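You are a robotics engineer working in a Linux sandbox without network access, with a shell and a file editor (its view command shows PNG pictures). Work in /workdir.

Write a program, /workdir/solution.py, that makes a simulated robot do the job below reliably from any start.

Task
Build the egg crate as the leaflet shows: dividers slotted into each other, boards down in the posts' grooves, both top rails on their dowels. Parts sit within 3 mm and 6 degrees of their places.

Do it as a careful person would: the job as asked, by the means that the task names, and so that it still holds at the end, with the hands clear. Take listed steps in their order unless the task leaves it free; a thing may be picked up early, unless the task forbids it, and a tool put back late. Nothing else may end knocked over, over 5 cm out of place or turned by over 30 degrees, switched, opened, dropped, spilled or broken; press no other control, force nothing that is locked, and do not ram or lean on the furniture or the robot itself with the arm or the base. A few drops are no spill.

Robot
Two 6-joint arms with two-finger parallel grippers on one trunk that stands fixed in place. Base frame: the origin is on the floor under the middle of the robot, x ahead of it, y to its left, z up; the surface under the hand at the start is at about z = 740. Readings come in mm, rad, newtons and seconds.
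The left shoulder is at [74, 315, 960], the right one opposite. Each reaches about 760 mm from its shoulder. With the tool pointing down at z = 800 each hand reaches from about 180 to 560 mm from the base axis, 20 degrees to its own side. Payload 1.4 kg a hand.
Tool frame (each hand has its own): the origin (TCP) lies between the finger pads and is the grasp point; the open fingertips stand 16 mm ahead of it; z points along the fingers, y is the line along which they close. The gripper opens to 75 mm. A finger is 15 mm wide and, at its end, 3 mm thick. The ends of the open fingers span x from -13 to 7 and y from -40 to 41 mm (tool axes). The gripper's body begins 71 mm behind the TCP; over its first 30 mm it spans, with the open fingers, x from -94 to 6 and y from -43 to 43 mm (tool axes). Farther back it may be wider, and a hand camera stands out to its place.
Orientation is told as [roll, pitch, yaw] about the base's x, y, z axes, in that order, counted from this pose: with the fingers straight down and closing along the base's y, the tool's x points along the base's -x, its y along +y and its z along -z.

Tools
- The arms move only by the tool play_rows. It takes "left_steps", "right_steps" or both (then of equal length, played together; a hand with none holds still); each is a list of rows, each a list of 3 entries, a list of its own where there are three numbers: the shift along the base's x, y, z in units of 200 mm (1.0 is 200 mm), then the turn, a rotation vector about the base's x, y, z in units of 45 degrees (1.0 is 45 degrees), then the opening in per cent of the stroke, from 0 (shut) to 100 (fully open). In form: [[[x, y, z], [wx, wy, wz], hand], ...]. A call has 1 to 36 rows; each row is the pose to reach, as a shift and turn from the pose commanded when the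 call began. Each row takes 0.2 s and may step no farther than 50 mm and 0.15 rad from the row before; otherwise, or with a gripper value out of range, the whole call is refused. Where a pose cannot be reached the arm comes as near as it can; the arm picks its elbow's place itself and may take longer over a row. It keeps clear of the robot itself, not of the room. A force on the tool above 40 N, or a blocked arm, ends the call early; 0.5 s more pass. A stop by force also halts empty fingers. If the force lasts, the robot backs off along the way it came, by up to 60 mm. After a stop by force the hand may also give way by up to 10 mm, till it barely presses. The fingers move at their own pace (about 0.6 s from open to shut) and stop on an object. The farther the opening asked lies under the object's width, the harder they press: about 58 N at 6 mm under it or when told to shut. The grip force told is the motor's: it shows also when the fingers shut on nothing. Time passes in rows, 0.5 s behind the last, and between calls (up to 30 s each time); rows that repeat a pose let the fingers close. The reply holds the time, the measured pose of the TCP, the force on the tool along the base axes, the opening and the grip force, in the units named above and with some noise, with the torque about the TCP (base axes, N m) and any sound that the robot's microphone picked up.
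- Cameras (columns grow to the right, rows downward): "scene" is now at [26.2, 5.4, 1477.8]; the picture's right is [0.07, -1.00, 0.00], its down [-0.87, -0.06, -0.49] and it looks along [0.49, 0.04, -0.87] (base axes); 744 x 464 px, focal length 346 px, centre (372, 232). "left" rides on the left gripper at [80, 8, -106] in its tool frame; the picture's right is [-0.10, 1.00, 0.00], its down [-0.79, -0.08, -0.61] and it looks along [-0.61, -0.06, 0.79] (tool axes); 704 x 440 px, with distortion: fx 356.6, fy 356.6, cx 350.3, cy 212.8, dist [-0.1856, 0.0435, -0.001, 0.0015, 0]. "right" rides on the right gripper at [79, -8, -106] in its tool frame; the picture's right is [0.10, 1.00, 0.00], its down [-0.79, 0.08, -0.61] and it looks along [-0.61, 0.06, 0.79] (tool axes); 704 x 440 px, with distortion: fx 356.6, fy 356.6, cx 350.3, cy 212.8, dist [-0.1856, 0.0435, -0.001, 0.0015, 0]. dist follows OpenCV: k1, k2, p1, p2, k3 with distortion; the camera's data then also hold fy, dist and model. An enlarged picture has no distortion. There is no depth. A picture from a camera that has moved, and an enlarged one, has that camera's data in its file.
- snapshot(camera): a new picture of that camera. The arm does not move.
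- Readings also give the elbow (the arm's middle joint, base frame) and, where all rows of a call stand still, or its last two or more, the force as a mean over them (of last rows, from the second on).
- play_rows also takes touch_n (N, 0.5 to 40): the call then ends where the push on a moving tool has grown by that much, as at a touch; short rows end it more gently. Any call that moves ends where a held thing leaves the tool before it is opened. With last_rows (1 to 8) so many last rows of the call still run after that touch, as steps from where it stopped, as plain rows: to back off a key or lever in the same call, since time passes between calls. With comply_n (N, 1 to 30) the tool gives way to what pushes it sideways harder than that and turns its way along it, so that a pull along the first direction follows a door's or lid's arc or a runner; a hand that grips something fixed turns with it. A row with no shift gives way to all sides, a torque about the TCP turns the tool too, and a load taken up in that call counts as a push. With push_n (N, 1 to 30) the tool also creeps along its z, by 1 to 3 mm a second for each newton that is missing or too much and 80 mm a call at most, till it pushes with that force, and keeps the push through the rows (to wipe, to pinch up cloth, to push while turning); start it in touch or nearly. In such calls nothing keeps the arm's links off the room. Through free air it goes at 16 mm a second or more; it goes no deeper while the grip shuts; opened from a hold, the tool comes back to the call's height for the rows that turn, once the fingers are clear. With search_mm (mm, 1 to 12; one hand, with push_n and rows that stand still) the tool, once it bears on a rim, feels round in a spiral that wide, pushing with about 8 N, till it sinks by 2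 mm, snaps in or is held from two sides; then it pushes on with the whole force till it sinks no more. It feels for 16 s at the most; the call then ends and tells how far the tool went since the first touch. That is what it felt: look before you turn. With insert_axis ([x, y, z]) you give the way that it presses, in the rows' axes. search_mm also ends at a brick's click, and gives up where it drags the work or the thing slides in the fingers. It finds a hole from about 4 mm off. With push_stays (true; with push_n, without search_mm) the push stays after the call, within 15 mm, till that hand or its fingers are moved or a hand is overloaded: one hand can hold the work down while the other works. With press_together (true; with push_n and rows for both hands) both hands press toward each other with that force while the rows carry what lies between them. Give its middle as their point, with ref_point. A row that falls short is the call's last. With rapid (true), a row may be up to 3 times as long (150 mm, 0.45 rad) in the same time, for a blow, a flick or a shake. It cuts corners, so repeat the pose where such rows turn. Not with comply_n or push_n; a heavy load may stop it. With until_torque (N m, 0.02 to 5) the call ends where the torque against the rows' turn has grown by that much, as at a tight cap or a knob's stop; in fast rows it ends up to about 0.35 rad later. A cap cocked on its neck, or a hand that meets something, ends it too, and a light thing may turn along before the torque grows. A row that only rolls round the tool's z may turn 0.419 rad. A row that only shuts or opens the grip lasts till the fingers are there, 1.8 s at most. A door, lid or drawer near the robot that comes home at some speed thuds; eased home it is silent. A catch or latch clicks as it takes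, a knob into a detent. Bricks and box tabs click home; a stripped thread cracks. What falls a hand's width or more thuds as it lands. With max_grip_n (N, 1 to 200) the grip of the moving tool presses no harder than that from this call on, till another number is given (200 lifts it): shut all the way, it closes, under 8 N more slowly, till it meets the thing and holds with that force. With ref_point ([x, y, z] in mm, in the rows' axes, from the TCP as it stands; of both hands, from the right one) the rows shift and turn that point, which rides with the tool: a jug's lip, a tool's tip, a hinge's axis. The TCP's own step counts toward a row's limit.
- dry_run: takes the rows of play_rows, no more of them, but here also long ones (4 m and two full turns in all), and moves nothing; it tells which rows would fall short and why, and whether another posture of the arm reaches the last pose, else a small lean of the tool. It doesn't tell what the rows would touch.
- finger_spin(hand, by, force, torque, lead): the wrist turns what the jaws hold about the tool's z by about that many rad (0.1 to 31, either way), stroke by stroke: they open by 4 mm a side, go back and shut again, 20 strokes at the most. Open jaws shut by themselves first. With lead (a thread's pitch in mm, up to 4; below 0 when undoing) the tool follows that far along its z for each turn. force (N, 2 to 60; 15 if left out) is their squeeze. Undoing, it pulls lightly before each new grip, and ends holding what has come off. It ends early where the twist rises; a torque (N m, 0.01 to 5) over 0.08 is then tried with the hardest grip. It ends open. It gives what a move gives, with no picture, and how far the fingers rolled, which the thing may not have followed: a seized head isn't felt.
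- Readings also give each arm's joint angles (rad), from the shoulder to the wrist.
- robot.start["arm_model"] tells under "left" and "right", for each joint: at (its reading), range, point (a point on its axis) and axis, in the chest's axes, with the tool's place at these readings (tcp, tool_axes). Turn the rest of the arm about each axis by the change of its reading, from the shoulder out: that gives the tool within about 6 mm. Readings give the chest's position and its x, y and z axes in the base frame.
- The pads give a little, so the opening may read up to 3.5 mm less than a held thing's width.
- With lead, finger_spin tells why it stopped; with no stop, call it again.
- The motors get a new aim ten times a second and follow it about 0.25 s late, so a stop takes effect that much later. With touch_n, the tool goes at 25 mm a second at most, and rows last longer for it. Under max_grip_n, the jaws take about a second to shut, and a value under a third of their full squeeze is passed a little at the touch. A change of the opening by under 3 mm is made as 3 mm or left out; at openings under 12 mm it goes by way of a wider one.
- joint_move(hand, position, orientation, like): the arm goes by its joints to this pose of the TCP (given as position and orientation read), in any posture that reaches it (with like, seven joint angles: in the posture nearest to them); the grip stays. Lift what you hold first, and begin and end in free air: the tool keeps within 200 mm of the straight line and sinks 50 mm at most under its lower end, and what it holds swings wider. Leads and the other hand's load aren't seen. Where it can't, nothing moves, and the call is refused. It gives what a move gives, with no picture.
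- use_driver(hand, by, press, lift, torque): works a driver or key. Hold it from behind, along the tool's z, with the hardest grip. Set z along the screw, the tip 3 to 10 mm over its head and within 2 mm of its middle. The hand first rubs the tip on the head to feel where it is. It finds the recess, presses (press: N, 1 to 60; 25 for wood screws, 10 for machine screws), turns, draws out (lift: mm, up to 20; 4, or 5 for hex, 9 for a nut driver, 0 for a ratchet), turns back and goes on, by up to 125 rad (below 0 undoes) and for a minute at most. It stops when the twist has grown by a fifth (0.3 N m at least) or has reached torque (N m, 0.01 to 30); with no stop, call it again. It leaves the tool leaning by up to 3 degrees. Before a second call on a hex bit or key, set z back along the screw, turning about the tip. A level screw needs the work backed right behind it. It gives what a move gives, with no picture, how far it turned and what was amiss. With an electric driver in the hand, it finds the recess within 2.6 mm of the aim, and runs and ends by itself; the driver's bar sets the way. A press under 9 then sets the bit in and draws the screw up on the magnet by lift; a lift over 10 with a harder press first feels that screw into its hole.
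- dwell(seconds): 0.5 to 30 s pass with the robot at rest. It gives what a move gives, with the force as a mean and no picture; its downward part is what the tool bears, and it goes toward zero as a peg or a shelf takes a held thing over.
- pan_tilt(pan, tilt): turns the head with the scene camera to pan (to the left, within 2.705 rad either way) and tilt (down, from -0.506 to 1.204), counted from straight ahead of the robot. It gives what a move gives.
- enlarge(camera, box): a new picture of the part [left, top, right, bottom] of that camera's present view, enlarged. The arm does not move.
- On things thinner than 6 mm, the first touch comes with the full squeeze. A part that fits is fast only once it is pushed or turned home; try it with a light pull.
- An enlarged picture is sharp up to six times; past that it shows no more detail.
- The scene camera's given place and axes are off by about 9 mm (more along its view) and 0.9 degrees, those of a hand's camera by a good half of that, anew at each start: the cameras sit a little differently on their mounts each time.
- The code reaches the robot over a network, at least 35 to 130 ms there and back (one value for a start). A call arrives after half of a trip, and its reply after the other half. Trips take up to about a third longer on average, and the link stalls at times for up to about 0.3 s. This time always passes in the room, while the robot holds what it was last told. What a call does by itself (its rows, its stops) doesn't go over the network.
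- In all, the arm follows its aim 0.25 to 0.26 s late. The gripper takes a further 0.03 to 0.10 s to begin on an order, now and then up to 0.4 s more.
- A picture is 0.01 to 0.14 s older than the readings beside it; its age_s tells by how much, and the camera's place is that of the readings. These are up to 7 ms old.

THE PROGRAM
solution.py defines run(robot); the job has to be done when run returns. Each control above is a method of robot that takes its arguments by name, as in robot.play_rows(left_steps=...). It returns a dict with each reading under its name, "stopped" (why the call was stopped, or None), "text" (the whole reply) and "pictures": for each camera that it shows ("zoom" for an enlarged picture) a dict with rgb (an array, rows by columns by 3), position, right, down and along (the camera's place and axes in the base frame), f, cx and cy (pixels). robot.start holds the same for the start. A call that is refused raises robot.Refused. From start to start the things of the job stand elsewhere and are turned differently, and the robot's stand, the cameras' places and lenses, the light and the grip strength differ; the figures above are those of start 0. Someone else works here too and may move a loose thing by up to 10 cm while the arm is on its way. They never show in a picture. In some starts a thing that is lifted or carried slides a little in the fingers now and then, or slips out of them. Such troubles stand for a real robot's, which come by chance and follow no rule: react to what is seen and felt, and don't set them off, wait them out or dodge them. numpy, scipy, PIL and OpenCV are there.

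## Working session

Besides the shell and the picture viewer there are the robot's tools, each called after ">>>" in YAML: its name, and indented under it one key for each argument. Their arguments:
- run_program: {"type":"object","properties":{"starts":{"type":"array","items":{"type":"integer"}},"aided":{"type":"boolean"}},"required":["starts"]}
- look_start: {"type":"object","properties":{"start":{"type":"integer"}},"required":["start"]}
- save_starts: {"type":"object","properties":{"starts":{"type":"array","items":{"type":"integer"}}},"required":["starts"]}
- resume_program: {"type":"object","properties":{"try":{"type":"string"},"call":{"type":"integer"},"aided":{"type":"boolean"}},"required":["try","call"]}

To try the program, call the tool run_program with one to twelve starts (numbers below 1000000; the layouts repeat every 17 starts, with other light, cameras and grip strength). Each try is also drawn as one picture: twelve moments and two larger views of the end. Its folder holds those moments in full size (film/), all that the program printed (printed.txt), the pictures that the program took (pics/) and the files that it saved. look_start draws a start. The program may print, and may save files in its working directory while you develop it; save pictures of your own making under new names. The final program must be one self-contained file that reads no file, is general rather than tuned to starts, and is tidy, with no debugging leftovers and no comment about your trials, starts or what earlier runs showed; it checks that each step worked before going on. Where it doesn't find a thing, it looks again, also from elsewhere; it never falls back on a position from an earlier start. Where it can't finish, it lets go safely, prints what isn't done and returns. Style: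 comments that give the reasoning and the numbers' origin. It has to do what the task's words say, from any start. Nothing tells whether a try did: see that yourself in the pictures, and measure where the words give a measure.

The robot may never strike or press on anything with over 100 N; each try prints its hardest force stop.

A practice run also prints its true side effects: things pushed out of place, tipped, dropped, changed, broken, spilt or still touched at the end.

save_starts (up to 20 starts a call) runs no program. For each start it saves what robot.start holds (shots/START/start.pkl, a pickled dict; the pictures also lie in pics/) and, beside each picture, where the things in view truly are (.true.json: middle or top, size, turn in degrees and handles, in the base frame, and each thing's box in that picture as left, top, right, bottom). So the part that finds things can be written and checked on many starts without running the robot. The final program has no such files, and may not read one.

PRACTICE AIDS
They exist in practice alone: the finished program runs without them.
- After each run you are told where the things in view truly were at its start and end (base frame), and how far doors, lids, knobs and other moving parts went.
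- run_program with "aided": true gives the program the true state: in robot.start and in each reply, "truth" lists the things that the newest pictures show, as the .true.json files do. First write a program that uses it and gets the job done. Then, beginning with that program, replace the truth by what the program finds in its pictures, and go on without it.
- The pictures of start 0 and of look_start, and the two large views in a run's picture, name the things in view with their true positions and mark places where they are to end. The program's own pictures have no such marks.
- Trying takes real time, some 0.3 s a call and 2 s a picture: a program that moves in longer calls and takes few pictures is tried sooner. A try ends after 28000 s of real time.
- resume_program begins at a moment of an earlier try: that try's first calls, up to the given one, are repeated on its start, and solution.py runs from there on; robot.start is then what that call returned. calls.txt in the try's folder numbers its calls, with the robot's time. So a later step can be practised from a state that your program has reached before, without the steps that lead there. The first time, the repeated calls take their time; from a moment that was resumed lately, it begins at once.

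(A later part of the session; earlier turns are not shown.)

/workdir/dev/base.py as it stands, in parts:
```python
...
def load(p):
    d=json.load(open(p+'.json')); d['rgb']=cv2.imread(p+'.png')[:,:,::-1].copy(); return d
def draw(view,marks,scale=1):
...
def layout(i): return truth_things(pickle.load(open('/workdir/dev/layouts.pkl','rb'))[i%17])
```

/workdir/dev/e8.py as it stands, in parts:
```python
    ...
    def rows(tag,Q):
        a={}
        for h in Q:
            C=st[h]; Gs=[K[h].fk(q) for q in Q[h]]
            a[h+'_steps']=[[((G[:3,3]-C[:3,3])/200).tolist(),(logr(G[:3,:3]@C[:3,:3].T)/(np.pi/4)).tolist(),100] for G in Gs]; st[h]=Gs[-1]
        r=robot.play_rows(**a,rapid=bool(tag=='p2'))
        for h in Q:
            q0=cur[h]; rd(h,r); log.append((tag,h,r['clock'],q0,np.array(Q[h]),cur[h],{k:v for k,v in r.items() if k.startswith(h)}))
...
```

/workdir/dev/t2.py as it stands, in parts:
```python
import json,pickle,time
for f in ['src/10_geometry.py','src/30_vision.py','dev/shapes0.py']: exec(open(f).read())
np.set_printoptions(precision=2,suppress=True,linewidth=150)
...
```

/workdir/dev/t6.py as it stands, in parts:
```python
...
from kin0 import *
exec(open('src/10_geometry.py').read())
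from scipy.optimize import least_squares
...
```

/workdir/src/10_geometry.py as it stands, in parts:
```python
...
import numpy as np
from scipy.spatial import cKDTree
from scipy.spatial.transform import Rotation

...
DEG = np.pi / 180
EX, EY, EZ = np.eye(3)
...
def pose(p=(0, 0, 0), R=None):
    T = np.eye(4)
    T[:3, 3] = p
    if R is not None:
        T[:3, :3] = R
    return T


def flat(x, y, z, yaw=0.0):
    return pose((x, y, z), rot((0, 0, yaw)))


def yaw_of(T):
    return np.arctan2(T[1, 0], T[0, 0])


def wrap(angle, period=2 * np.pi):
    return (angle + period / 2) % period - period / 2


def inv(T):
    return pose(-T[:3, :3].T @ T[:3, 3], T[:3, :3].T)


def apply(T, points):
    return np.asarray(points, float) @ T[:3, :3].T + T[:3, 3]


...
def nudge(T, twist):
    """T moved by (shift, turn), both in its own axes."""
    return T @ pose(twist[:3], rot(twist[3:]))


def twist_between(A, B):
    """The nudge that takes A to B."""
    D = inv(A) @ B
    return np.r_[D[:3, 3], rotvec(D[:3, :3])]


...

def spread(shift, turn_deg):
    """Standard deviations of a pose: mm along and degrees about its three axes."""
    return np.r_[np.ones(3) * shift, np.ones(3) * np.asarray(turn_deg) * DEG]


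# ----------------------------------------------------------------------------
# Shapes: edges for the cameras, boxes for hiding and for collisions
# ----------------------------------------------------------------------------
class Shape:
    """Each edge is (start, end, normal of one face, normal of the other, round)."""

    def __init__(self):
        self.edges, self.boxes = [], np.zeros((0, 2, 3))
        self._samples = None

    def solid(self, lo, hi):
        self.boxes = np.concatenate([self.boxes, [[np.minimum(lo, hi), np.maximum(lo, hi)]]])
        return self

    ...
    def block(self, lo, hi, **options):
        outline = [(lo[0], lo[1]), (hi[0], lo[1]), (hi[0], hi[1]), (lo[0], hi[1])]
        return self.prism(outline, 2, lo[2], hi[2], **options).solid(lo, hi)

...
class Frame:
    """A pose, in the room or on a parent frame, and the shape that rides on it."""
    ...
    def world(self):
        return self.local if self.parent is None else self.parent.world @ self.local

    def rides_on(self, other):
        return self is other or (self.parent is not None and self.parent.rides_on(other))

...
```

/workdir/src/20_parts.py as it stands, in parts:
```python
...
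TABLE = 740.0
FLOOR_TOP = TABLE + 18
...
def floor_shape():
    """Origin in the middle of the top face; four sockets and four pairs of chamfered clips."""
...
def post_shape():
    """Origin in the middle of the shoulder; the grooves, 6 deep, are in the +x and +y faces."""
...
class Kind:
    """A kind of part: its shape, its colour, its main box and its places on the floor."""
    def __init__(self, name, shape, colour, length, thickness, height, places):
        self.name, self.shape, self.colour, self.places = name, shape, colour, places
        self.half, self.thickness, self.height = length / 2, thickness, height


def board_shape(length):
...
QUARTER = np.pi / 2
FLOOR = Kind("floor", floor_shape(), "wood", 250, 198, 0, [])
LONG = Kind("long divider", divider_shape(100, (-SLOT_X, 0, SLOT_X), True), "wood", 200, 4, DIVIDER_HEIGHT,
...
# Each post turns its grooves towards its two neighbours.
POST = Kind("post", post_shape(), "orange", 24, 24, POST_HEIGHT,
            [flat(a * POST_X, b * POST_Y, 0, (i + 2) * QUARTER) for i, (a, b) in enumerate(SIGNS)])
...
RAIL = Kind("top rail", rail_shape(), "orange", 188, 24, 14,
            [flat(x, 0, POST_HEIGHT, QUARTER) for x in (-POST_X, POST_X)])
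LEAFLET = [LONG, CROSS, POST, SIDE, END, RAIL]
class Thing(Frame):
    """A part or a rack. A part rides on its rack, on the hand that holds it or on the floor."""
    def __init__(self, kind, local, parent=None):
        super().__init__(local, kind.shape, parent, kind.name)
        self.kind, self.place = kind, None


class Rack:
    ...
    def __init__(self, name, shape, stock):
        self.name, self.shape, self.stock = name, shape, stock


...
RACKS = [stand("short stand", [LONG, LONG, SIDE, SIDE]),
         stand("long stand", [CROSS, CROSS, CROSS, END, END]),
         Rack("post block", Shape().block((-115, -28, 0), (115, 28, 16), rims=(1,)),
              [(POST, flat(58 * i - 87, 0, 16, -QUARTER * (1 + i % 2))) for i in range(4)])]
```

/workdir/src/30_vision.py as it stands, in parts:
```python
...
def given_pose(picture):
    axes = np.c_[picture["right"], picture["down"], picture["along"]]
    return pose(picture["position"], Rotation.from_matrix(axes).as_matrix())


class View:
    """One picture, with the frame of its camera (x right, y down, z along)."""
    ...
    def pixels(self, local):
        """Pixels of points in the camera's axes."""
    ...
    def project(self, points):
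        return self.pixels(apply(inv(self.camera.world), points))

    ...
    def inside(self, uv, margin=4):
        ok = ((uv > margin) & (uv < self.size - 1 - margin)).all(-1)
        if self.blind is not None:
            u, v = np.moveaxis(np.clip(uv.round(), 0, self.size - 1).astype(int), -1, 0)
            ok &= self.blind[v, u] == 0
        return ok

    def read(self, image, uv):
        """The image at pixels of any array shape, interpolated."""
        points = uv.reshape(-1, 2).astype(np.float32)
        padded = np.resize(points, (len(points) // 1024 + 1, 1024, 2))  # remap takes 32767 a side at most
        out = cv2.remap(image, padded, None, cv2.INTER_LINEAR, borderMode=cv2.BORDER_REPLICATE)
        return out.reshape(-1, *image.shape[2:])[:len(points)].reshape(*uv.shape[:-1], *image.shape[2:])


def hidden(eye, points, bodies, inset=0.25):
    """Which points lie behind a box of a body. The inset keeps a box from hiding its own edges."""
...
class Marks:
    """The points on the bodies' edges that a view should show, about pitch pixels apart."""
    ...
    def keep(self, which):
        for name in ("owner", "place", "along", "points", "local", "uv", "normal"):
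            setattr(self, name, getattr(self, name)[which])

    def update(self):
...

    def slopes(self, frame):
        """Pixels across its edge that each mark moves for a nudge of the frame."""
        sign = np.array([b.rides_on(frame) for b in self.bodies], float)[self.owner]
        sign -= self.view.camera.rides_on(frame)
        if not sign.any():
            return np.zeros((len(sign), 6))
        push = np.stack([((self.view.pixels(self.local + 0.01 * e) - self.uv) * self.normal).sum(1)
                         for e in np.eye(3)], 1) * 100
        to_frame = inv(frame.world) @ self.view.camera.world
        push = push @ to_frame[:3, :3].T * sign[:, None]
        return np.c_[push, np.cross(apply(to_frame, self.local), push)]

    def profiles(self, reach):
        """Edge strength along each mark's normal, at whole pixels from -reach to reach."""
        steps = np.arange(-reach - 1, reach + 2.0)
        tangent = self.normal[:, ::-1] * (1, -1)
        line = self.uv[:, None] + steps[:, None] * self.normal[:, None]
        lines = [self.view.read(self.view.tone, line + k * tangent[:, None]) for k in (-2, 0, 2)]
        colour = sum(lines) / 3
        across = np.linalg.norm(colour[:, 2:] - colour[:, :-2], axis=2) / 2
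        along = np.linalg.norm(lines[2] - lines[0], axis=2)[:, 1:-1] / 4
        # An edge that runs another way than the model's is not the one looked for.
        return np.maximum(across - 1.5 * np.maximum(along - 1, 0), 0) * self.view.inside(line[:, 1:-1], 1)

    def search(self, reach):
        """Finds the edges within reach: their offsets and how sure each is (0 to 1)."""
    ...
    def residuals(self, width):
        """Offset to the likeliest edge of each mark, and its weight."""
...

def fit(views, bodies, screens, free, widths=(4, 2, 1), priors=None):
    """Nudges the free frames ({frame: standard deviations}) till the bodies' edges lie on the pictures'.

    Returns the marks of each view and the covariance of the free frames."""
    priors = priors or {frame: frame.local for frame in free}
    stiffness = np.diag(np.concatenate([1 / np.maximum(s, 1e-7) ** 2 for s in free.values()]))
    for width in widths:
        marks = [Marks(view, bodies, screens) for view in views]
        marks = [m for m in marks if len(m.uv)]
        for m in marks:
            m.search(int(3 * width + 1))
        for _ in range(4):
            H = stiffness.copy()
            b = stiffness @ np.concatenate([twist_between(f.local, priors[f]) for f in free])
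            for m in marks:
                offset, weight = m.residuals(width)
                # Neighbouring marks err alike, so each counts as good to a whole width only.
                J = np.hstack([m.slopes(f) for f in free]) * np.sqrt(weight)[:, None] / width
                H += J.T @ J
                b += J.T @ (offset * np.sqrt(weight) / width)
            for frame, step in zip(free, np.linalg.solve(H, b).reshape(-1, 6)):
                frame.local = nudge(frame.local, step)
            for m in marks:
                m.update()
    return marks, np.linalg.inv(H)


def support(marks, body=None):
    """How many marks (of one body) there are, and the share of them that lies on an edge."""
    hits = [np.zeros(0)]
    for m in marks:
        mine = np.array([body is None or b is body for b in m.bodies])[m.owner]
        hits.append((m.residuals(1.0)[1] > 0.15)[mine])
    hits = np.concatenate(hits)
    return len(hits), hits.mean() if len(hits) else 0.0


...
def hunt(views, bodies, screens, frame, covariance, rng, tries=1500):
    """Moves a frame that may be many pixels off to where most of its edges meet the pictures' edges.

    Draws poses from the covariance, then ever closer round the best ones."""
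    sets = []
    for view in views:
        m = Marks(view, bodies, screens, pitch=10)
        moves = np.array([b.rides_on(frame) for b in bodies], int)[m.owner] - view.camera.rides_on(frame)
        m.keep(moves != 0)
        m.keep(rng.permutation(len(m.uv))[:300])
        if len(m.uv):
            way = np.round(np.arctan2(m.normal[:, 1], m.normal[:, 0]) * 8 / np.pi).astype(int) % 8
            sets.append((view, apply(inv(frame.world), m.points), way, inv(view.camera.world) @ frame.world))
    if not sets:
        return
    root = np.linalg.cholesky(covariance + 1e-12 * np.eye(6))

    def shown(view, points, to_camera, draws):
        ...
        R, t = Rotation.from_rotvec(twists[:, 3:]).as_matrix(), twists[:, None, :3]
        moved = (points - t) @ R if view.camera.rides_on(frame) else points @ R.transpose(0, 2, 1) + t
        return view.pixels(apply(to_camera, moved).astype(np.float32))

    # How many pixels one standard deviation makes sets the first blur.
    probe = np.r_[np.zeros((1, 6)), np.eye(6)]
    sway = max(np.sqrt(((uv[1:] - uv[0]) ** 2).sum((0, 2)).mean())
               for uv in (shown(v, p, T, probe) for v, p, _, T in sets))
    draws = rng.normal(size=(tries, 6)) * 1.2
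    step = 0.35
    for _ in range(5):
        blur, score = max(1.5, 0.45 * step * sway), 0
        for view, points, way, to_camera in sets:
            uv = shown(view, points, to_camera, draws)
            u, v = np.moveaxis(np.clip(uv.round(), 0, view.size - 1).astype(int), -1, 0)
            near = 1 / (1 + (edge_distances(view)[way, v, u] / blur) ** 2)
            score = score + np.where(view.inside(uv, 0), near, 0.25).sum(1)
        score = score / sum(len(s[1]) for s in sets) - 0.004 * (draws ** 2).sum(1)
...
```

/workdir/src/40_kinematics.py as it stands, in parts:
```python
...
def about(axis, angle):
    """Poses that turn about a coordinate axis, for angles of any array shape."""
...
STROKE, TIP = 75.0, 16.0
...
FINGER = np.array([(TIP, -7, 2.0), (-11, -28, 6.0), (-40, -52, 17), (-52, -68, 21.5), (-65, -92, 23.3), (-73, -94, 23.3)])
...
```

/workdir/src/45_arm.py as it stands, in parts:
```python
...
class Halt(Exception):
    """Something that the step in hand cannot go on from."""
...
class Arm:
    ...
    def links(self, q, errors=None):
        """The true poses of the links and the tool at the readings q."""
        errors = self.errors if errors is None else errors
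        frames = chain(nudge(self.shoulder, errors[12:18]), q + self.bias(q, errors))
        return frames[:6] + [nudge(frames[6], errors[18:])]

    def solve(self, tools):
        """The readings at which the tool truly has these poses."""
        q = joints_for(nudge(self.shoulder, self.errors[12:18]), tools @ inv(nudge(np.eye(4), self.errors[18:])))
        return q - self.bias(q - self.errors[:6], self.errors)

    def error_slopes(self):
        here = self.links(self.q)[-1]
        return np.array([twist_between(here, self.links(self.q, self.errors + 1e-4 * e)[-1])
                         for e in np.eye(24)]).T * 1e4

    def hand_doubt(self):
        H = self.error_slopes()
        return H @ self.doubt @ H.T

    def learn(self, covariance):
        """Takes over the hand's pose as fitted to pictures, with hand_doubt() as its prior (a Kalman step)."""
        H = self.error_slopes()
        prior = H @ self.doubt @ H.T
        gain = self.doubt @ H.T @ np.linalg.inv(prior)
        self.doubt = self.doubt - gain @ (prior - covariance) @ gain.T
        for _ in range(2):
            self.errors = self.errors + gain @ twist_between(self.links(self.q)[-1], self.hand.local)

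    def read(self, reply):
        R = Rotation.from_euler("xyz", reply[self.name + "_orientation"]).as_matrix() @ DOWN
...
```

```bash
cd /workdir && python3 - <<'E'
import re
s=open('src/30_vision.py').read()
old=s[s.index('    def slopes(self, frame):'):s.index('    def profiles')]
new='''    def slopes(self, frames):
        """Pixels across its edge that each mark moves for a nudge of each frame."""
        push = np.stack([((self.view.pixels(self.local + 0.01 * e) - self.uv) * self.normal).sum(1)
                         for e in np.eye(3)], 1) * 100
        out = np.zeros((len(push), len(frames), 6))
        for i, frame in enumerate(frames):
            sign = self.moved_by(frame)
            some = np.flatnonzero(sign)
            to_frame = inv(frame.world) @ self.view.camera.world
            turned = push[some] @ to_frame[:3, :3].T * sign[some, None]
            out[some, i] = np.c_[turned, np.cross(apply(to_frame, self.local[some]), turned)]
        return out.reshape(len(push), -1)

    def moved_by(self, frame):
        """1 where the frame carries the mark, -1 where it carries the camera, 0 for both or neither."""
        return np.array([b.rides_on(frame) for b in self.bodies], int)[self.owner] - self.view.camera.rides_on(frame)

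'''
s=s.replace(old,new)
old=s[s.index('def fit('):s.index('def support')]
new='''def fit(views, bodies, screens, free, widths=(4, 2, 1), means=None):
    """Nudges the free frames ({frame: covariance}) till the bodies' edges lie on the pictures'.

    Each frame is drawn towards its mean, or where it starts. Returns the marks of each view and
    each frame's new covariance."""
    means = {frame: (means or {}).get(frame, frame.local) for frame in free}
    stiffness = block_diag(*[np.linalg.inv(C + 1e-12 * np.eye(6)) for C in free.values()])
    for width in widths:
        marks = [Marks(view, bodies, screens) for view in views]
        marks = [m for m in marks if len(m.uv)]
        for m in marks:
            m.search(int(3 * width + 1))
        for _ in range(4):
            H = stiffness.copy()
            b = stiffness @ np.concatenate([twist_between(f.local, means[f]) for f in free])
            for m in marks:
                offset, weight = m.residuals(width)
                # Neighbouring marks err alike, so each counts as good to a whole width only.
                J = m.slopes(list(free)) * np.sqrt(weight)[:, None] / width
                H += J.T @ J
                b += J.T @ (offset * np.sqrt(weight) / width)
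            for frame, step in zip(free, np.linalg.solve(H, b).reshape(-1, 6)):
                frame.local = nudge(frame.local, step)
            for m in marks:
                m.update()
    C = np.linalg.inv(H)
    return marks, {frame: C[6 * i:6 * i + 6, 6 * i:6 * i + 6] for i, frame in enumerate(free)}


'''
s=s.replace(old,new)
s=s.replace('''        moves = np.array([b.rides_on(frame) for b in bodies], int)[m.owner] - view.camera.rides_on(frame)
        m.keep(moves != 0)
''','''        m.keep(m.moved_by(frame) != 0)
''')
s=s.replace('''    """How many marks (of one body) there are, and the share of them that lies on an edge."""''','''    """How many marks there are (of one body and what rides on it), and the share of them on an edge."""''')
s=s.replace("body is None or b is body for b","body is None or b.rides_on(body) for b")
open('src/30_vision.py','w').write(s)
g=open('src/10_geometry.py').read()
g=g.replace('from scipy.spatial import cKDTree\n','from scipy.linalg import block_diag\n')
g=g.replace('''def spread(shift, turn_deg):
    """Standard deviations of a pose: mm along and degrees about its three axes."""
    return np.r_[np.ones(3) * shift, np.ones(3) * np.asarray(turn_deg) * DEG]
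''','''def spread(shift, turn_deg):
    """Six figures of a pose, from mm along and degrees about its three axes."""
    return np.r_[np.ones(3) * shift, np.ones(3) * np.asarray(turn_deg) * DEG]


def doubt(shift, turn_deg, about=np.eye(4)):
    """The covariance of a pose, from its standard deviations in a frame that rides on it."""
    p, R = about[:3, 3], about[:3, :3]
    carry = np.block([[R, np.cross(p, R.T).T], [np.zeros((3, 3)), R]])
    return carry @ np.diag(spread(shift, turn_deg) ** 2) @ carry.T


def sliding(shift, turn_deg):
    """The covariance of a thing that can only slide and turn on the table."""
    return doubt((shift, shift, 0.01), (0.001, 0.001, turn_deg))
''')
open('src/10_geometry.py','w').write(g)
E
cat > dev/t14.py <<'E'
exec(open('dev/base.py').read())
rng=np.random.default_rng(0); rows={}
for i in (0,2,8,3,6,9,10,12,13):
    p=pickle.load(open(f'shots/{i}/start.pkl','rb'))['pictures']['scene'] if i in(0,2,8) else load(sorted(glob.glob(f'runs/015_start{i}/pics/*scene.png'))[-1][:-4])
    T=layout(i); cam=Frame(given_pose(p)); v=View(p,cam)
    hunt([v],T,T,cam,doubt(9,.9),rng); m,_=fit([v],T,T,{cam:doubt(9,.9)},(2,1))
    L=np.log(cv2.blur(v.rgb.astype(np.float32),(2,2))+6); F=np.dstack([L[...,0]-L[...,1],L[...,2]-L[...,1],L[...,1]])
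    X,Y=np.meshgrid(np.arange(300,700,5.),np.arange(-450,500,5.)); f=v.read(F,v.project(np.stack([X,Y,X*0+740],-1))).reshape(-1,3)
    g=f[f[:,0]<np.quantile(f[:,0],.4)]; ref=np.median(g,0); print(i,support(m),ref,g.std(0),twist_between(given_pose(p),cam.local)/spread(1,1))
    for b in T:
        k=b.kind
        if k is FLOOR: P=rng.uniform(-1,1,(50,3))*(55,90,0)
        elif k is RAIL: P=rng.uniform(-1,1,(30,3))*(65,7,0)+(0,0,14)
        elif k is POST: P=rng.uniform(-1,1,(30,3))*(7,7,25)+(0,0,40)
        elif k in LEAFLET: P=rng.uniform(-1,1,(30,3))*(k.half-8,0,6)+(0,0,k.height-8)
        else: continue
        rows.setdefault(k.name,{}).setdefault(i,[]).append(v.read(F,v.project(apply(b.world,P)))-ref)
for k,d in rows.items():
    a=[np.vstack(x) for x in d.values()]; A=np.vstack(a)
    print(k,np.quantile(A,[.05,.5,.95],axis=0).T.round(2).tolist(),np.array([np.median(x[:,0]) for x in a]))
E
python3 dev/t14.py
```

```text
0 (1169, np.float64(0.7048759623609923)) [-0.09 -0.35  4.8 ] [0.02 0.04 0.17] [-11.49  -1.54  -8.47   0.22   0.88   0.09]
2 (1152, np.float64(0.7899305555555556)) [-0.08 -0.21  4.94] [0.02 0.04 0.11] [-3.35 12.47 -5.28 -0.15 -0.66  0.11]
8 (972, np.float64(0.6635802469135802)) [-0.07 -0.29  4.61] [0.01 0.04 0.15] [ -7.42 -10.9    5.51   0.53  -0.31  -0.29]
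3 (1152, np.float64(0.7465277777777778)) [-0.12 -0.28  4.68] [0.01 0.03 0.13] [-1.13 -3.28  1.02  0.36 -0.88  0.25]
6 (969, np.float64(0.7089783281733746)) [-0.14 -0.21  4.81] [0.01 0.03 0.16] [-6.83 -8.37 -3.26 -0.65  0.96  0.34]
9 (1284, np.float64(0.7313084112149533)) [-0.11 -0.16  4.95] [0.02 0.04 0.13] [-2.87 -3.11 -3.25 -0.06  0.6  -1.18]
10 (1304, np.float64(0.7737730061349694)) [-0.15 -0.12  4.91] [0.02 0.04 0.19] [-3.88 -5.98 10.3   0.38  0.27 -0.37]
12 (1300, np.float64(0.7884615384615384)) [-0.11 -0.2   4.94] [0.02 0.03 0.13] [-7.2   0.5   7.23  0.17 -1.48  0.16]
13 (1041, np.float64(0.7175792507204611)) [-0.1  -0.33  4.6 ] [0.01 0.04 0.19] [-3.08  6.88  5.74 -0.47  0.09  0.5 ]
floor [[0.18, 0.23, 0.27], [0.04, 0.08, 0.16], [0.32, 0.43, 0.62]] [0.21 0.18 0.25 0.27 0.24 0.19 0.2  0.22 0.24]
post [[0.58, 0.79, 1.07], [-1.49, -1.03, -0.4], [-1.75, -0.99, -0.31]] [0.75 0.74 0.91 0.82 0.79 0.75 0.77 0.79 0.82]
long divider [[0.21, 0.31, 0.47], [-0.43, -0.05, 0.1], [-0.37, 0.2, 0.58]] [0.31 0.34 0.35 0.39 0.28 0.21 0.34 0.37 0.28]
side board [[0.75, 0.99, 1.66], [-1.03, -0.12, 0.02], [-1.87, -0.75, -0.32]] [0.98 1.28 1.26 1.44 0.89 0.77 0.95 1.4  0.96]
end board [[0.64, 1.12, 1.76], [-0.94, -0.19, 0.05], [-2.09, -0.93, -0.2]] [1.2  0.82 1.46 1.2  1.08 0.82 1.26 1.16 1.39]
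top rail [[0.36, 0.48, 0.59], [-0.63, -0.1, -0.01], [-0.13, 0.03, 0.14]] [0.47 0.43 0.55 0.54 0.5  0.37 0.39 0.48 0.59]
cross divider [[0.2, 0.33, 0.52], [-0.59, -0.09, 0.08], [-0.4, 0.17, 0.51]] [0.36 0.23 0.4  0.34 0.34 0.25 0.42 0.33 0.4 ]
```

```bash
cd /workdir && python3 - <<'E'
s=open('src/20_parts.py').read()
s=s.replace('FLOOR = Kind("floor", floor_shape(), "wood", 250, 198, 0, [])','FLOOR = Kind("floor", floor_shape(), "pale", 250, 198, 0, [])')
s=s.replace('post_shape(), "orange"','post_shape(), "brown"')
s=s.replace('''        self.half, self.thickness, self.height = length / 2, thickness, height
''','''        self.half, self.thickness, self.height = length / 2, thickness, height
        self.stock = []
''')
s=s.replace('''        self.name, self.shape, self.stock = name, shape, stock
''','''        self.name, self.shape, self.stock, self.colour = name, shape, stock, None
''')
s=s.replace('''        self.kind, self.place = kind, None
''','''        self.kind, self.place = kind, None
        self.doubt = sliding(1, 0.5)
''')
open('src/20_parts.py','w').write(s)
E
cat > src/35_finding.py <<'E'
# ----------------------------------------------------------------------------
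# Finding things anywhere on the table: colour proposes, edges decide
# ----------------------------------------------------------------------------
# Mean and spread of log(red/green), log(blue/green) and log(green), each less the table's own
# figure, which takes out the light and the camera's cast.
COLOURS = {"table": ((0.0, 0.0, -0.1), (0.05, 0.12, 0.45)),
           "pale": ((0.22, 0.08, 0.45), (0.05, 0.08, 0.17)),
           "wood": ((0.31, -0.12, 0.2), (0.09, 0.22, 0.35)),
           "orange": ((0.48, -0.12, 0.03), (0.1, 0.2, 0.22)),
           "brown": ((0.8, -0.95, -0.95), (0.18, 0.38, 0.5)),
           "red": ((1.2, -0.2, -1.0), (0.36, 0.32, 0.6)),
           "dark": ((0.35, 0.05, -1.6), (0.25, 0.3, 0.6))}
CELL = 5.0
GRID_X, GRID_Y = np.arange(60, 900, CELL), np.arange(-800, 800, CELL)  # all that the arms can reach


def grid_points(z):
    x, y = np.meshgrid(GRID_X, GRID_Y, indexing="ij")
    return np.stack([x, y, np.full_like(x, z)], -1)


def on_grid(chart, points):
    i = np.clip(((points[..., 0] - GRID_X[0]) / CELL).round().astype(int), 0, len(GRID_X) - 1)
    j = np.clip(((points[..., 1] - GRID_Y[0]) / CELL).round().astype(int), 0, len(GRID_Y) - 1)
    return chart[i, j]


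class Survey:
    """The colours in a wide picture, laid out on level grids."""

    def __init__(self, view):
        self.view, self.levels = view, {}
        log = np.log(cv2.GaussianBlur(view.rgb.astype(np.float32), (0, 0), 0.7) + 6)
        tint = np.dstack([log[..., 0] - log[..., 1], log[..., 2] - log[..., 1], log[..., 1]])
        # The green table is the least red thing ahead of the robot, and most of what is there.
        ahead = grid_points(TABLE)[(GRID_X > 300) & (GRID_X < 700)][:, np.abs(GRID_Y) < 480].reshape(-1, 3)
        sample = view.read(tint, view.project(ahead))
        greenness = -2 * sample[:, 0] - sample[:, 1]
        tint -= np.median(sample[greenness > np.quantile(greenness, 0.6)], 0)
        odds = {name: (1 + (((tint - mean) / sd) ** 2).sum(2) / 8) ** -5 / np.prod(sd) ** 0.5
                for name, (mean, sd) in COLOURS.items()}
        total = sum(odds.values()) + 0.02
        self.shares = {name: (value / total).astype(np.float32) for name, value in odds.items()}
        # Pale and wood shade into each other with the light.
        self.shares["pale"], self.shares["wood"] = (self.shares[a] + 0.6 * self.shares[b]
                                                    for a, b in (("pale", "wood"), ("wood", "pale")))
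        green = (self.level("table", TABLE) > 0.5).astype(np.uint8)
        self.green = cv2.morphologyEx(green, cv2.MORPH_OPEN, np.ones((3, 3)))
        _, labels, stats, _ = cv2.connectedComponentsWithStats(self.green)
        main = labels == 1 + stats[1:, cv2.CC_STAT_AREA].argmax()
        self.top = cv2.fillConvexPoly(np.zeros_like(green), cv2.convexHull(cv2.findNonZero(main.astype(np.uint8))), 1)

    def level(self, colour, z):
        if (colour, z) not in self.levels:
            uv = self.view.project(grid_points(z))
            self.levels[colour, z] = self.view.read(self.shares[colour], uv) * self.view.inside(uv, 0)
        return self.levels[colour, z]

    def open_table(self, things):
        """How far each cell is from the table's edge and from anything that isn't part of the kit."""
        points = grid_points(TABLE + 0.5).reshape(-1, 3)
        covered = hidden(self.view.camera.world[:3, 3], points, things, inset=-12).reshape(self.green.shape)
        free = cv2.morphologyEx(self.green | covered, cv2.MORPH_CLOSE, np.ones((7, 7))) & self.top
        return cv2.distanceTransform(free, cv2.DIST_L2, 3) * CELL

    def proposals(self, thing, family, known, count):
        """Poses, slid and turned from the thing's own, at which the family's colours fit best."""
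        base = flat(*thing.world[:2, 3], 0)
        taken = {}
        probes = []
        for part in family:
            if part.kind.colour:
                for (x, y, z), weight in colour_probes(part.kind, inv(base) @ part.world):
                    z = 4 * round(z / 4)
                    if z not in taken:
                        points = grid_points(z).reshape(-1, 3)
                        taken[z] = hidden(self.view.camera.world[:3, 3], points, known).reshape(self.green.shape)
                    chart = np.where(taken[z], np.float32(0.2), self.level(part.kind.colour, z))
                    probes.append((x, y, weight * np.pad(chart, 40)))
        yaws = np.arange(0, 360, 5) * DEG
        scores = np.zeros((len(yaws), *self.green.shape), np.float32)
        for score, yaw in zip(scores, yaws):
            for x, y, chart in probes:
                i = 40 + round((x * np.cos(yaw) - y * np.sin(yaw)) / CELL)
                j = 40 + round((x * np.sin(yaw) + y * np.cos(yaw)) / CELL)
                score += chart[i:i + len(GRID_X), j:j + len(GRID_Y)]
        scores *= self.top
        found = []
        for _ in range(count):
            k, i, j = np.unravel_index(scores.argmax(), scores.shape)
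            found.append((flat(GRID_X[i], GRID_Y[j], 0, yaws[k]) @ inv(base) @ thing.world, scores[k, i, j]))
            same = np.abs(wrap(yaws - yaws[k], np.pi)) < 17 * DEG
            scores[same, max(i - 4, 0):i + 5, max(j - 4, 0):j + 5] = 0
        return found


def colour_probes(kind, T):
    """Points that show a part's colour (weights that sum to 1) and points just beside it that don't."""
    size = np.array([2 * kind.half, kind.thickness, kind.height or 8])
    middle = np.array([0, 0, kind.height / 2])
    up = np.abs(T[2, :3]).argmax()
    steps = [((np.arange(n) + 0.5) / n - 0.5) * extent for extent in size for n in [int(np.clip(extent / 22, 1, 7))]]
    # Only the upper part of an upright board shows behind its neighbour.
    depths = [7, 22, 37] if kind is POST and up == 2 else [min(7, size[up] / 2)]
    steps[up] = np.sign(T[2, up]) * (size[up] / 2 - np.array(depths))
    inner = np.stack(np.meshgrid(*steps), -1).reshape(-1, 3)
    outer = []
    for axis in range(3):
        if axis != up and size[axis] > 20:
            for side in (-1, 1):
                beside = list(steps)
                beside[axis] = [side * (size[axis] / 2 + 12)]
                outer.append(np.stack(np.meshgrid(*beside), -1).reshape(-1, 3))
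    return ([(p, 1 / len(inner)) for p in apply(T, inner + middle)]
            + [(p, -0.8 / len(outer) / len(edge)) for edge in outer for p in apply(T, edge + middle)])


def merit(marks, thing):
    """The number of a thing's marks that lie on an edge, less a share of those that don't."""
    count, share = support(marks, thing)
    return count * (share - 0.4)


def search(survey, views, thing, family, known, rng, count=4):
    """Puts a thing, with its family, where it fits the pictures best. Tells the share of its edges seen there."""
    results = []
    for proposal, score in survey.proposals(thing, family, known, count):
        if results and score < 0.6 * results[0][3]:
            break
        thing.local = proposal
        loose = doubt((7, 7, 0.01), (0.001, 0.001, 3.5), about=pose(R=proposal[:3, :3].T))
        hunt([survey.view], family, known + family, thing, loose, rng, tries=600)
        marks, _ = fit(views, family, known + family, {thing: loose}, widths=(4, 2, 1.5))
        results.append((merit(marks, thing), support(marks, thing)[1], thing.local, score))
    _, share, thing.local, _ = max(results, key=lambda result: result[0])
    return share
E
cat > dev/t15.py <<'E'
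exec(open('dev/base.py').read())
rng=np.random.default_rng(0); ims=[]
for i in (0,2,8,3,6,9,10,12,13):
    if i in(0,2,8): P=[pickle.load(open(f'shots/{i}/start.pkl','rb'))['pictures']['scene']]
    else: P=[load(f[:-4]) for f in sorted(glob.glob(f'runs/015_start{i}/pics/*.png'))[-3:]]
    cam=Frame(given_pose(P[0])); V=[View(p,cam) for p in P]; t0=time.time()
    S=Survey(V[0]); known=[]; out=[]
    for kind in [FLOOR]+RACKS+[RAIL,RAIL]:
        th=Thing(kind,flat(0,0,FLOOR_TOP if kind is FLOOR else TABLE)); fam=[th]+[Thing(k,l,th) for k,l in kind.stock]
        sh=search(S,V[1:] or V,th,fam,known,rng); known+=fam; out.append(sh)
    tops=[t for t in known if t.parent is None]
    m,C=fit(V[1:] or V,known,known,{cam:doubt(10,1),**{t:sliding(30,5) for t in tops}},(4,2,1,1))
    T=[t for t in layout(i) if t.parent is None]
    print(i,'%.1fs'%(time.time()-t0),np.array(out),np.array([support(m,t)[1] for t in tops]),[min((int(np.linalg.norm(t.world[:2,3]-u.world[:2,3])),int(wrap(yaw_of(t.world)-yaw_of(u.world),np.pi if t.kind in(RAIL,FLOOR) else 2*np.pi)/DEG)) for u in T if u.kind is t.kind) for t in tops])
    ims.append(cv2.applyColorMap(np.clip(S.open_table(known)*4,0,255).astype(np.uint8),cv2.COLORMAP_JET)[::-1,::-1])
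cv2.imwrite('dev/a.png',np.vstack([np.hstack(ims[k:k+3]) for k in(0,3,6)]))
E
python3 dev/t15.py
```

```text
0 2.2s [0.74 0.63 0.66 0.62 1.   0.97] [0.76 0.62 0.69 0.62 0.97 0.96] [(4, 0), (4, 0), (2, 0), (4, 0), (3, 0), (1, 0)]
2 1.9s [0.77 0.85 0.73 0.69 0.98 0.98] [0.77 0.85 0.72 0.7  0.99 0.98] [(17, 0), (18, 0), (17, 0), (19, 0), (18, 0), (16, 0)]
8 1.7s [0.73 0.59 0.67 0.58 0.98 0.95] [0.73 0.57 0.67 0.57 0.98 0.93] [(19, 0), (16, 0), (21, 0), (17, 0), (19, 0), (20, 0)]
3 2.0s [0.85 0.78 0.74 0.68 0.97 1.  ] [0.86 0.79 0.74 0.73 0.96 1.  ] [(11, 0), (10, 0), (12, 0), (12, -179), (10, 0), (10, 0)]
6 1.9s [0.86 0.73 0.76 0.74 0.99 0.99] [0.86 0.76 0.75 0.74 0.99 0.99] [(8, 0), (9, 0), (10, 0), (10, -179), (6, 0), (5, 0)]
9 2.0s [0.83 0.79 0.81 0.71 1.   0.55] [0.84 0.82 0.78 0.75 1.   0.62] [(0, 0), (3, 0), (3, 0), (2, 179), (2, 0), (298, -34)]
10 2.0s [0.88 0.76 0.8  0.84 0.97 0.  ] [0.88 0.83 0.81 0.85 0.97 0.  ] [(12, 0), (11, 0), (13, 0), (11, 0), (13, 0), (15, 0)]
12 2.1s [0.76 0.85 0.73 0.82 0.89 0.  ] [0.79 0.85 0.8  0.79 0.98 0.  ] [(21, -1), (20, 0), (21, 0), (24, 179), (19, 0), (31, 0)]
13 2.1s [0.68 0.73 0.64 0.71 0.9  0.99] [0.87 0.77 0.74 0.71 0.96 0.98] [(6, 0), (5, 0), (8, 0), (5, -179), (8, 0), (7, 0)]
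```

```bash
cd /workdir && python3 - <<'E'
s=open('src/35_finding.py').read()
s=s.replace("def search(survey, views, thing,","def search(survey, thing,").replace("fit(views, family, known + family, {thing: loose}, widths=(4, 2, 1.5))","fit([survey.view], family, known + family, {thing: loose}, widths=(2, 1))")
open('src/35_finding.py','w').write(s)
E
sed -i 's/search(S,V\[1:\] or V,/search(S,/; s/fit(V\[1:\] or V,/fit(V,/' dev/t15.py; python3 dev/t15.py
```

```text
0 1.9s [0.74 0.64 0.66 0.62 1.   0.97] [0.76 0.61 0.69 0.63 0.97 0.96] [(4, 0), (4, 0), (1, 0), (4, 0), (3, 0), (1, 0)]
2 1.7s [0.77 0.8  0.74 0.7  0.98 0.98] [0.77 0.81 0.71 0.7  0.99 0.98] [(17, 0), (18, 0), (17, 0), (19, 0), (18, 0), (17, 0)]
8 1.6s [0.73 0.59 0.69 0.57 0.98 0.95] [0.73 0.59 0.67 0.57 0.98 0.93] [(19, 0), (16, 0), (21, 0), (17, 0), (20, 0), (20, 0)]
3 1.8s [0.87 0.73 0.67 0.7  0.99 0.96] [0.87 0.76 0.69 0.74 0.99 0.96] [(11, 0), (11, 0), (12, 0), (12, -179), (10, 0), (10, 0)]
6 1.8s [0.92 0.58 0.68 0.64 0.99 1.  ] [0.87 0.7  0.72 0.68 0.99 0.99] [(8, 0), (9, 0), (10, 0), (10, -179), (6, 0), (5, 0)]
9 1.9s [0.77 0.64 0.76 0.7  0.99 0.52] [0.82 0.74 0.77 0.71 0.99 0.5 ] [(0, 0), (3, 0), (3, 0), (2, 179), (1, 0), (297, -35)]
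10 1.9s [0.88 0.64 0.73 0.74 0.99 0.94] [0.89 0.73 0.79 0.8  0.99 0.96] [(13, 0), (11, 0), (13, 0), (11, 0), (13, 0), (13, 0)]
12 1.8s [0.77 0.78 0.72 0.8  0.98 0.98] [0.78 0.8  0.77 0.79 1.   0.99] [(22, -1), (21, 0), (22, 0), (24, 179), (19, -1), (20, 0)]
13 1.8s [0.8  0.61 0.68 0.63 0.97 0.84] [0.87 0.71 0.72 0.65 0.97 0.96] [(6, 0), (5, 0), (8, 0), (5, -179), (8, 0), (7, 0)]
```

View /workdir/dev/a.png

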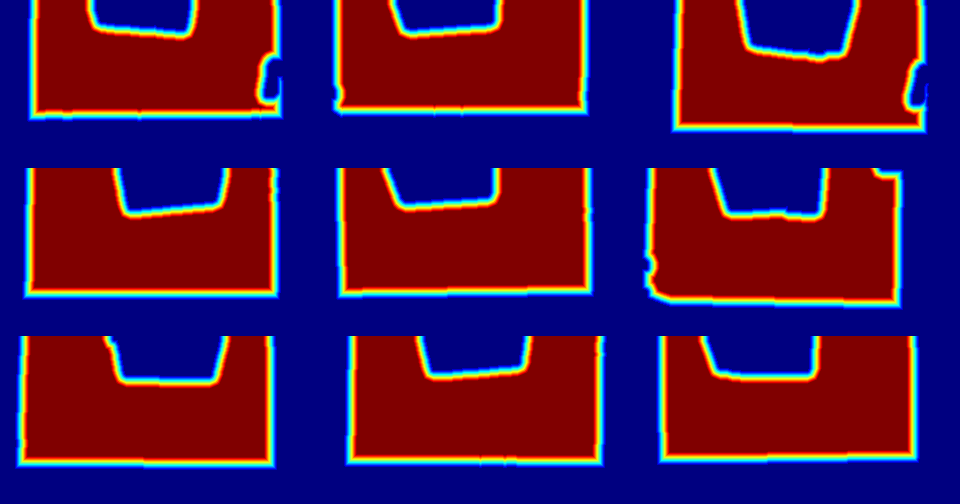

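```bash
cd /workdir && python3 - <<'E'
s=open('src/35_finding.py').read()
old=s[s.index("        self.shares = {name"):s.index("        green = (self.level")]
new='''        share = {name: (value / total).astype(np.float32) for name, value in odds.items()}
        # Pale, wood and orange shade into each other with the light, and any colour beats the table's.
        alike = {"pale": share["wood"], "wood": share["pale"], "orange": share["wood"] + share["brown"]}
        self.shares = {name: 0.75 * (share[name] + 0.5 * alike.get(name, 0)) + 0.25 * (1 - share["table"])
                       for name in COLOURS}
        self.shares["table"] = share["table"]
'''
s=s.replace(old,new).replace("np.float32(0.2)","np.float32(0.25)")
open('src/35_finding.py','w').write(s)
E
python3 dev/t15.py
```

```text
0 1.8s [0.76 0.63 0.67 0.64 1.   0.97] [0.75 0.61 0.69 0.61 0.97 0.96] [(4, 0), (4, 0), (1, 0), (4, -179), (3, 0), (1, 0)]
2 1.6s [0.77 0.82 0.71 0.71 0.98 0.98] [0.77 0.85 0.71 0.71 0.99 0.98] [(18, 0), (18, 0), (17, 0), (19, 179), (18, 0), (17, 0)]
8 1.6s [0.71 0.59 0.68 0.56 0.98 0.93] [0.72 0.58 0.67 0.57 0.98 0.92] [(19, 0), (16, 0), (21, 0), (17, 0), (20, 0), (20, 0)]
3 1.7s [0.88 0.74 0.67 0.7  0.99 0.96] [0.88 0.76 0.7  0.73 0.99 0.96] [(11, 0), (11, 0), (12, 0), (12, -179), (10, 0), (10, 0)]
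6 1.6s [0.92 0.57 0.68 0.57 0.99 1.  ] [0.88 0.7  0.72 0.68 0.99 0.99] [(8, 0), (9, 0), (9, 0), (10, 0), (6, 0), (5, 0)]
9 1.7s [0.76 0.65 0.76 0.68 0.99 0.99] [0.82 0.74 0.77 0.72 0.99 0.99] [(1, 0), (3, 0), (3, 0), (2, 179), (1, 0), (1, 0)]
10 1.7s [0.88 0.65 0.73 0.72 0.99 0.94] [0.89 0.73 0.79 0.75 0.99 0.96] [(13, 0), (11, 0), (13, 0), (11, 179), (13, 0), (13, 0)]
12 1.7s [0.77 0.78 0.72 0.81 0.98 0.98] [0.79 0.81 0.77 0.83 1.   0.99] [(22, -1), (21, 0), (22, 0), (24, -1), (19, -1), (20, 0)]
13 1.7s [0.79 0.62 0.67 0.63 0.97 0.97] [0.87 0.71 0.72 0.66 0.97 0.97] [(6, 0), (4, 0), (7, 0), (4, -179), (7, 0), (7, 0)]
```

```bash
cd /workdir && cat >> src/40_kinematics.py <<'E'


def finger_corners(opening, side, rows):
    return np.array([(x, side * (opening / 2 + y), z) for z, far, thick in FINGER[rows]
                     for x in (far, 7) for y in (0, thick)])


def fingers_shape(opening):
    """The fingers' outline as the hand's own camera sees it: the near outer edge and the pad's far edge."""
    shape = Shape()
    for side in (-1, 1):
        outer = [(7, thick, z) for z, _, thick in FINGER[[0, 1, 3]]]
        inner = [(7, 0, TIP)] + [(far, 0, z) for z, far, _ in FINGER[:3]]
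        for line in (outer, inner):
            line = (np.array(line) + (0, opening / 2, 0)) * (1, side, 1)
            shape.edges += [(a, b, EX, EX, False) for a, b in zip(line, line[1:])]
    return shape


def box_points(lo, hi, step):
    """Points about step apart on the edges of a box."""
    ticks = [np.linspace(a, b, int((b - a) / step) + 2) for a, b in zip(lo, hi)]
    points = np.stack(np.meshgrid(*ticks), -1).reshape(-1, 3)
    return points[((points == lo) | (points == hi)).sum(1) >= 2]


# Boxes that cover the arm in pictures: (link, corner, corner). The first is the gripper's slide.
COVERS = [(link, box_points(np.array(lo, float), np.array(hi, float), 25)) for link, lo, hi in [
    (6, (-96, -46, -95), (7, 46, -63)), (6, (-76, -32, -170), (-12, 32, -90)), (6, (-20, -20, -138), (108, 20, -92)),
    (3, (-40, -42, -45), (112, 42, 95)), (2, (-45, -52, -45), (285, 52, 105)), (1, (-50, -58, -60), (50, 58, 310))]]
E
cat > src/50_bench.py <<'E'
# ----------------------------------------------------------------------------
# What is where: the arms, the cameras and the things, kept up to date from pictures
# ----------------------------------------------------------------------------
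class Changed(Halt):
    """The pictures don't show a thing where it was."""


def corners(thing, margin=0.0):
    boxes = thing.shape.boxes
    return apply(thing.world, box_points(boxes[:, 0].min(0) - margin, boxes[:, 1].max(0) + margin, 1e3))


def outline_balls(thing, step=10):
    """Points on the edges of a thing's box, in its own axes, as balls of no size."""
    boxes = thing.shape.boxes
    return np.pad(box_points(boxes[:, 0].min(0), boxes[:, 1].max(0), step), ((0, 0), (0, 1)))


class Bench:
    def __init__(self, robot):
        self.robot, self.rng = robot, np.random.default_rng(0)
        self.left, self.right = self.arms = Arm(robot, "left"), Arm(robot, "right")
        self.things, self.marks = [], []
        self.floor = self.head = self.open_table = None
        self.wide = {arm.name: View(robot.start["pictures"][arm.name], arm.camera) for arm in self.arms}
        # The plate that carries the arms may overhang the table.
        self.trunk = Frame(np.eye(4), Shape().solid((-300, -520, 800), (150, 520, 865)))

    def other(self, arm):
        return self.right if arm is self.left else self.left

    def family(self, thing):
        return [t for t in self.things if t.rides_on(thing)]

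    def strangers(self, *frames):
        return [t for t in self.things if not any(t.rides_on(frame) for frame in frames)]

    # -- pictures
    def view(self, arm=None, points=None):
        """A picture from a hand or the head, enlarged on the points if there are any, the arms masked."""
        name, camera = (arm.name, arm.camera) if arm else ("scene", self.head)
        if points is None:
            picture = self.robot.snapshot(camera=name)["pictures"][name]
        else:
            size, uv = self.wide[name].size, self.wide[name].project(points)
            half = np.clip((np.ptp(uv, axis=0) / size).max(), 1 / 6, 0.98) * size / 2
            centre = np.clip((uv.min(0) + uv.max(0)) / 2, half + 1, size - half - 1)
            box = np.r_[centre - half, centre + half].round(1).tolist()
            picture = self.robot.enlarge(camera=name, box=box)["pictures"]["zoom"]
        view = View(picture, camera)
        self.mask(view)
        return view

    def mask(self, view):
        view.blind = np.zeros(view.size[::-1], np.uint8)
        for arm in self.arms:
            frames, own = arm.links(arm.q), view.camera is arm.camera
            lumps = [apply(frames[6], finger_corners(arm.width, side, rows))
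                     for side in (-1, 1) for rows in ([0, 1], [1, 2], [2, 3, 4, 5])]
            lumps += [apply(frames[link], points) for link, points in (COVERS[:1] if own else COVERS)]
            margin = 1.2 if own else 2 + np.sqrt(np.trace(arm.hand_doubt()[:3, :3]))
            for lump in lumps:
                local = apply(inv(view.camera.world), lump)
                local = local[local[:, 2] > 20]
                if len(local) > 2:
                    hull = cv2.convexHull(view.pixels(local).round().astype(np.int32))
                    cv2.fillConvexPoly(view.blind, hull, 1)
                    cv2.polylines(view.blind, [hull], True, 1, int(2 * margin * view.f[0] / local[:, 2].mean()) + 1)

    def look(self, views, *wanted):
        """Fits the hands and the things to the views. The wanted things have to show, each where it may be."""
        shown = [t for t in self.things if any(view.faces(corners(t, 20)) for view in views)]
        arms = [arm for arm in self.arms if arm.held or any(view.camera is arm.camera for view in views)]
        free = {arm.hand: arm.hand_doubt() for arm in arms}
        free.update({t: t.doubt for t in shown if t.parent is None or t in wanted or t.parent is self.floor})
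        before = {frame: frame.local for frame in free}
        means = {**before, **{t: t.place for t in free if t in shown and t.place is not None}}
        for widen in (1, 9):
            self.home_in(views, shown, arms, {frame: C * widen for frame, C in free.items()}, wanted)
            self.marks, doubts = fit(views, shown, shown, {frame: C * widen for frame, C in free.items()},
                                     (3, 1.5, 1), means)
            missing = [t for t in wanted if not self.shows(t)]
            astray = [m for m in self.marks if len(m.uv) > 60 and support([m])[1] < 0.35]
            if not missing and not astray:
                break
            for frame in free:
                frame.local = before[frame]
        else:
            raise Changed(f"the {missing[0].name} is not where it was" if missing else "things have moved")
        for arm in arms:
            arm.learn(doubts[arm.hand], widen)
        for thing in shown:
            if thing in free and thing.place is None:
                thing.doubt = doubts[thing] + (sliding(0.3, 0.1) if thing.parent is None else doubt(0.1, 0.05))

    def home_in(self, views, shown, arms, free, wanted):
        """Brings whatever may be many pixels off near enough for the fit."""
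        fixed = [view for view in views if view.camera is self.head]
        standing = [t for t in shown if not any(t.rides_on(arm.hand) for arm in arms)]
        for thing in standing:
            if thing.parent is None and any(t.rides_on(thing) for t in wanted):
                family = self.family(thing)
                clear = sum(len(Marks(view, family, shown).uv) for view in fixed) > 80
                hunt(fixed if clear else views, family, shown, thing, free[thing], self.rng)
        for arm in arms:
            hunt([view for view in views if view.camera is arm.camera], standing, shown, arm.hand, free[arm.hand],
                 self.rng)
        parts = [t for t in wanted if t.parent is not None and t in free]
        if parts:
            rest = [t for t in standing if t not in parts]
            fit(views, rest, shown, {f: C for f, C in free.items() if f.parent is None}, (3, 1.5))
            for part in parts:
                hunt(views, [part], shown, part, free[part], self.rng)

    def shows(self, thing):
        count, share = support(self.marks, thing)
        return count >= 15 and share > 0.45

    # -- the first look round
    def find_kit(self):
        """Finds the floor, the racks with their parts and the rails, and the head camera's true place."""
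        for pan, tilt in ((0, 0.98), (0.12, 0.9), (-0.12, 1.06)):
            self.robot.pan_tilt(pan=pan, tilt=tilt)
            self.robot.dwell(seconds=0.5)
            picture = self.robot.snapshot(camera="scene")["pictures"]["scene"]
            self.head, self.things = Frame(given_pose(picture)), []
            wide = self.wide["scene"] = View(picture, self.head)
            self.mask(wide)
            survey, shares = Survey(wide), []
            for kind in [FLOOR, *RACKS, RAIL, RAIL]:
                thing = Thing(kind, flat(0, 0, FLOOR_TOP if kind is FLOOR else TABLE))
                family = [thing] + [Thing(stocked, local, thing) for stocked, local in kind.stock]
                shares.append(search(survey, thing, family, self.things, self.rng) / (0.7 if kind is RAIL else 0.42))
                self.things += family
            if min(shares) > 1:
                break
        else:
            raise Halt("the kit could not be found")
        self.floor = self.things[0]
        tops = [t for t in self.things if t.parent is None]
        views = [self.view(None, np.vstack([corners(t, 15) for t in self.family(top)])) for top in tops[:4]]
        # The known sizes and the level table give the camera's height and lean.
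        free = {self.head: doubt(10, 1), **{t: sliding(30, 5) for t in tops}}
        fit([wide], self.things, self.things, free, (2, 1))
        fit([wide] + views, self.things, self.things, free, (4, 2, 1))
        for post in (t for t in self.things if t.kind is POST):
            self.turn_to_fit(post, views)
        self.marks, _ = fit([wide] + views, self.things, self.things, free, (1.5, 1))
        self.open_table = Survey(wide).open_table(self.things)

    def turn_to_fit(self, post, views):
        """Colour doesn't tell which way a post's grooves face; the edges do."""
        options = []
        for local in [post.local @ flat(0, 0, 0, k * QUARTER) for k in range(4)]:
            post.local = local
            marks = [Marks(view, [post], self.things, pitch=3) for view in views]
            marks = [m for m in marks if len(m.uv)]
            for m in marks:
                m.search(3)
            count, share = support(marks)
            options.append((count * (share - 0.55), local))
        post.local = max(options, key=lambda option: option[0])[1]

    def find_fingers(self, arm, views):
        """The camera sits some millimetres off its given place on the hand; the fingers' outline tells where."""
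        fingers = Frame(np.eye(4), fingers_shape(arm.width), arm.hand)
        loose = doubt(4, 0.3)
        given = arm.camera.local
        hunt(views, [fingers], [], arm.camera, loose, self.rng)
        marks, _ = fit(views, [fingers], [], {arm.camera: loose}, (3, 1.5, 1), {arm.camera: given})
        return support(marks)[1]
E
python3 - <<'E'
s=open('/workdir/src/30_vision.py').read()
s=s.replace('''    def read(self, image, uv):''','''    def faces(self, points):
        """Whether the box round some points reaches into the picture."""
        local = apply(inv(self.camera.world), points)
        uv = self.pixels(local[local[:, 2] > 20])
        return len(uv) > 0 and (uv.max(0) > 0).all() and (uv.min(0) < self.size).all()

    def read(self, image, uv):''')
s=s.replace('''    draws = rng.normal(size=(tries, 6)) * 1.2
''','''    if sway < 2:
        return
    draws = np.r_[np.zeros((1, 6)), rng.normal(size=(tries, 6)) * 1.2]
''')
open('/workdir/src/30_vision.py','w').write(s)
s=open('/workdir/src/45_arm.py').read()
s=s.replace('''    def learn(self, covariance):
        """Takes over the hand's pose as fitted to pictures, with hand_doubt() as its prior (a Kalman step)."""
        H = self.error_slopes()
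''','''    def learn(self, covariance, widen):
        """Takes over the hand's pose as fitted to pictures, with hand_doubt() * widen as prior (a Kalman step)."""
        self.doubt = self.doubt * widen
        H = self.error_slopes()
''')
s=s.replace('''            self.errors = self.errors + gain @ twist_between(self.links(self.q)[-1], self.hand.local)
''','''            self.errors = self.errors + gain @ twist_between(self.links(self.q)[-1], self.hand.local)
        self.hand.local = self.links(self.q)[-1]
''')
open('/workdir/src/45_arm.py','w').write(s)
E
cat > dev/t16.py <<'E'
exec(open('dev/base.py').read())
class R: pass
ims=[]; D={'left':[],'right':[]}
for i in range(17):
    r=R(); r.start=pickle.load(open(f'shots/{i}/start.pkl','rb')); b=Bench(r)
    for a in b.arms:
        v=b.wide[a.name]; g=a.camera.local; sh=b.find_fingers(a,[v]); D[a.name].append(np.r_[a.camera.local[:3,3]-g[:3,3],twist_between(g,a.camera.local)[3:]/DEG,sh])
        if i in(1,4):
            m=Marks(v,[Frame(np.eye(4),fingers_shape(a.width),a.hand)],[],3); m.search(3); b.mask(v); ims.append(draw(v,[m],2)[260:,160:1300])
for h in D: print(np.mean(D[h],0),np.std(D[h],0),np.array(D[h])[:,-1])
cv2.imwrite('dev/a.png',np.vstack(ims[:3]))
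E
python3 dev/t16.py
```

```text
[-4.94  1.36  1.47  0.58  0.09  0.07  0.72] [3.64 2.89 5.47 0.12 0.05 0.19 0.08] [0.79 0.76 0.76 0.6  0.66 0.64 0.76 0.83 0.77 0.55 0.81 0.64 0.79 0.72 0.6  0.77 0.75]
[-1.99 -0.11  2.55  0.69 -0.05 -0.08  0.72] [4.16 3.16 5.13 0.15 0.11 0.16 0.09] [0.69 0.77 0.7  0.55 0.65 0.68 0.79 0.52 0.78 0.71 0.76 0.83 0.75 0.82 0.82 0.79 0.61]
```

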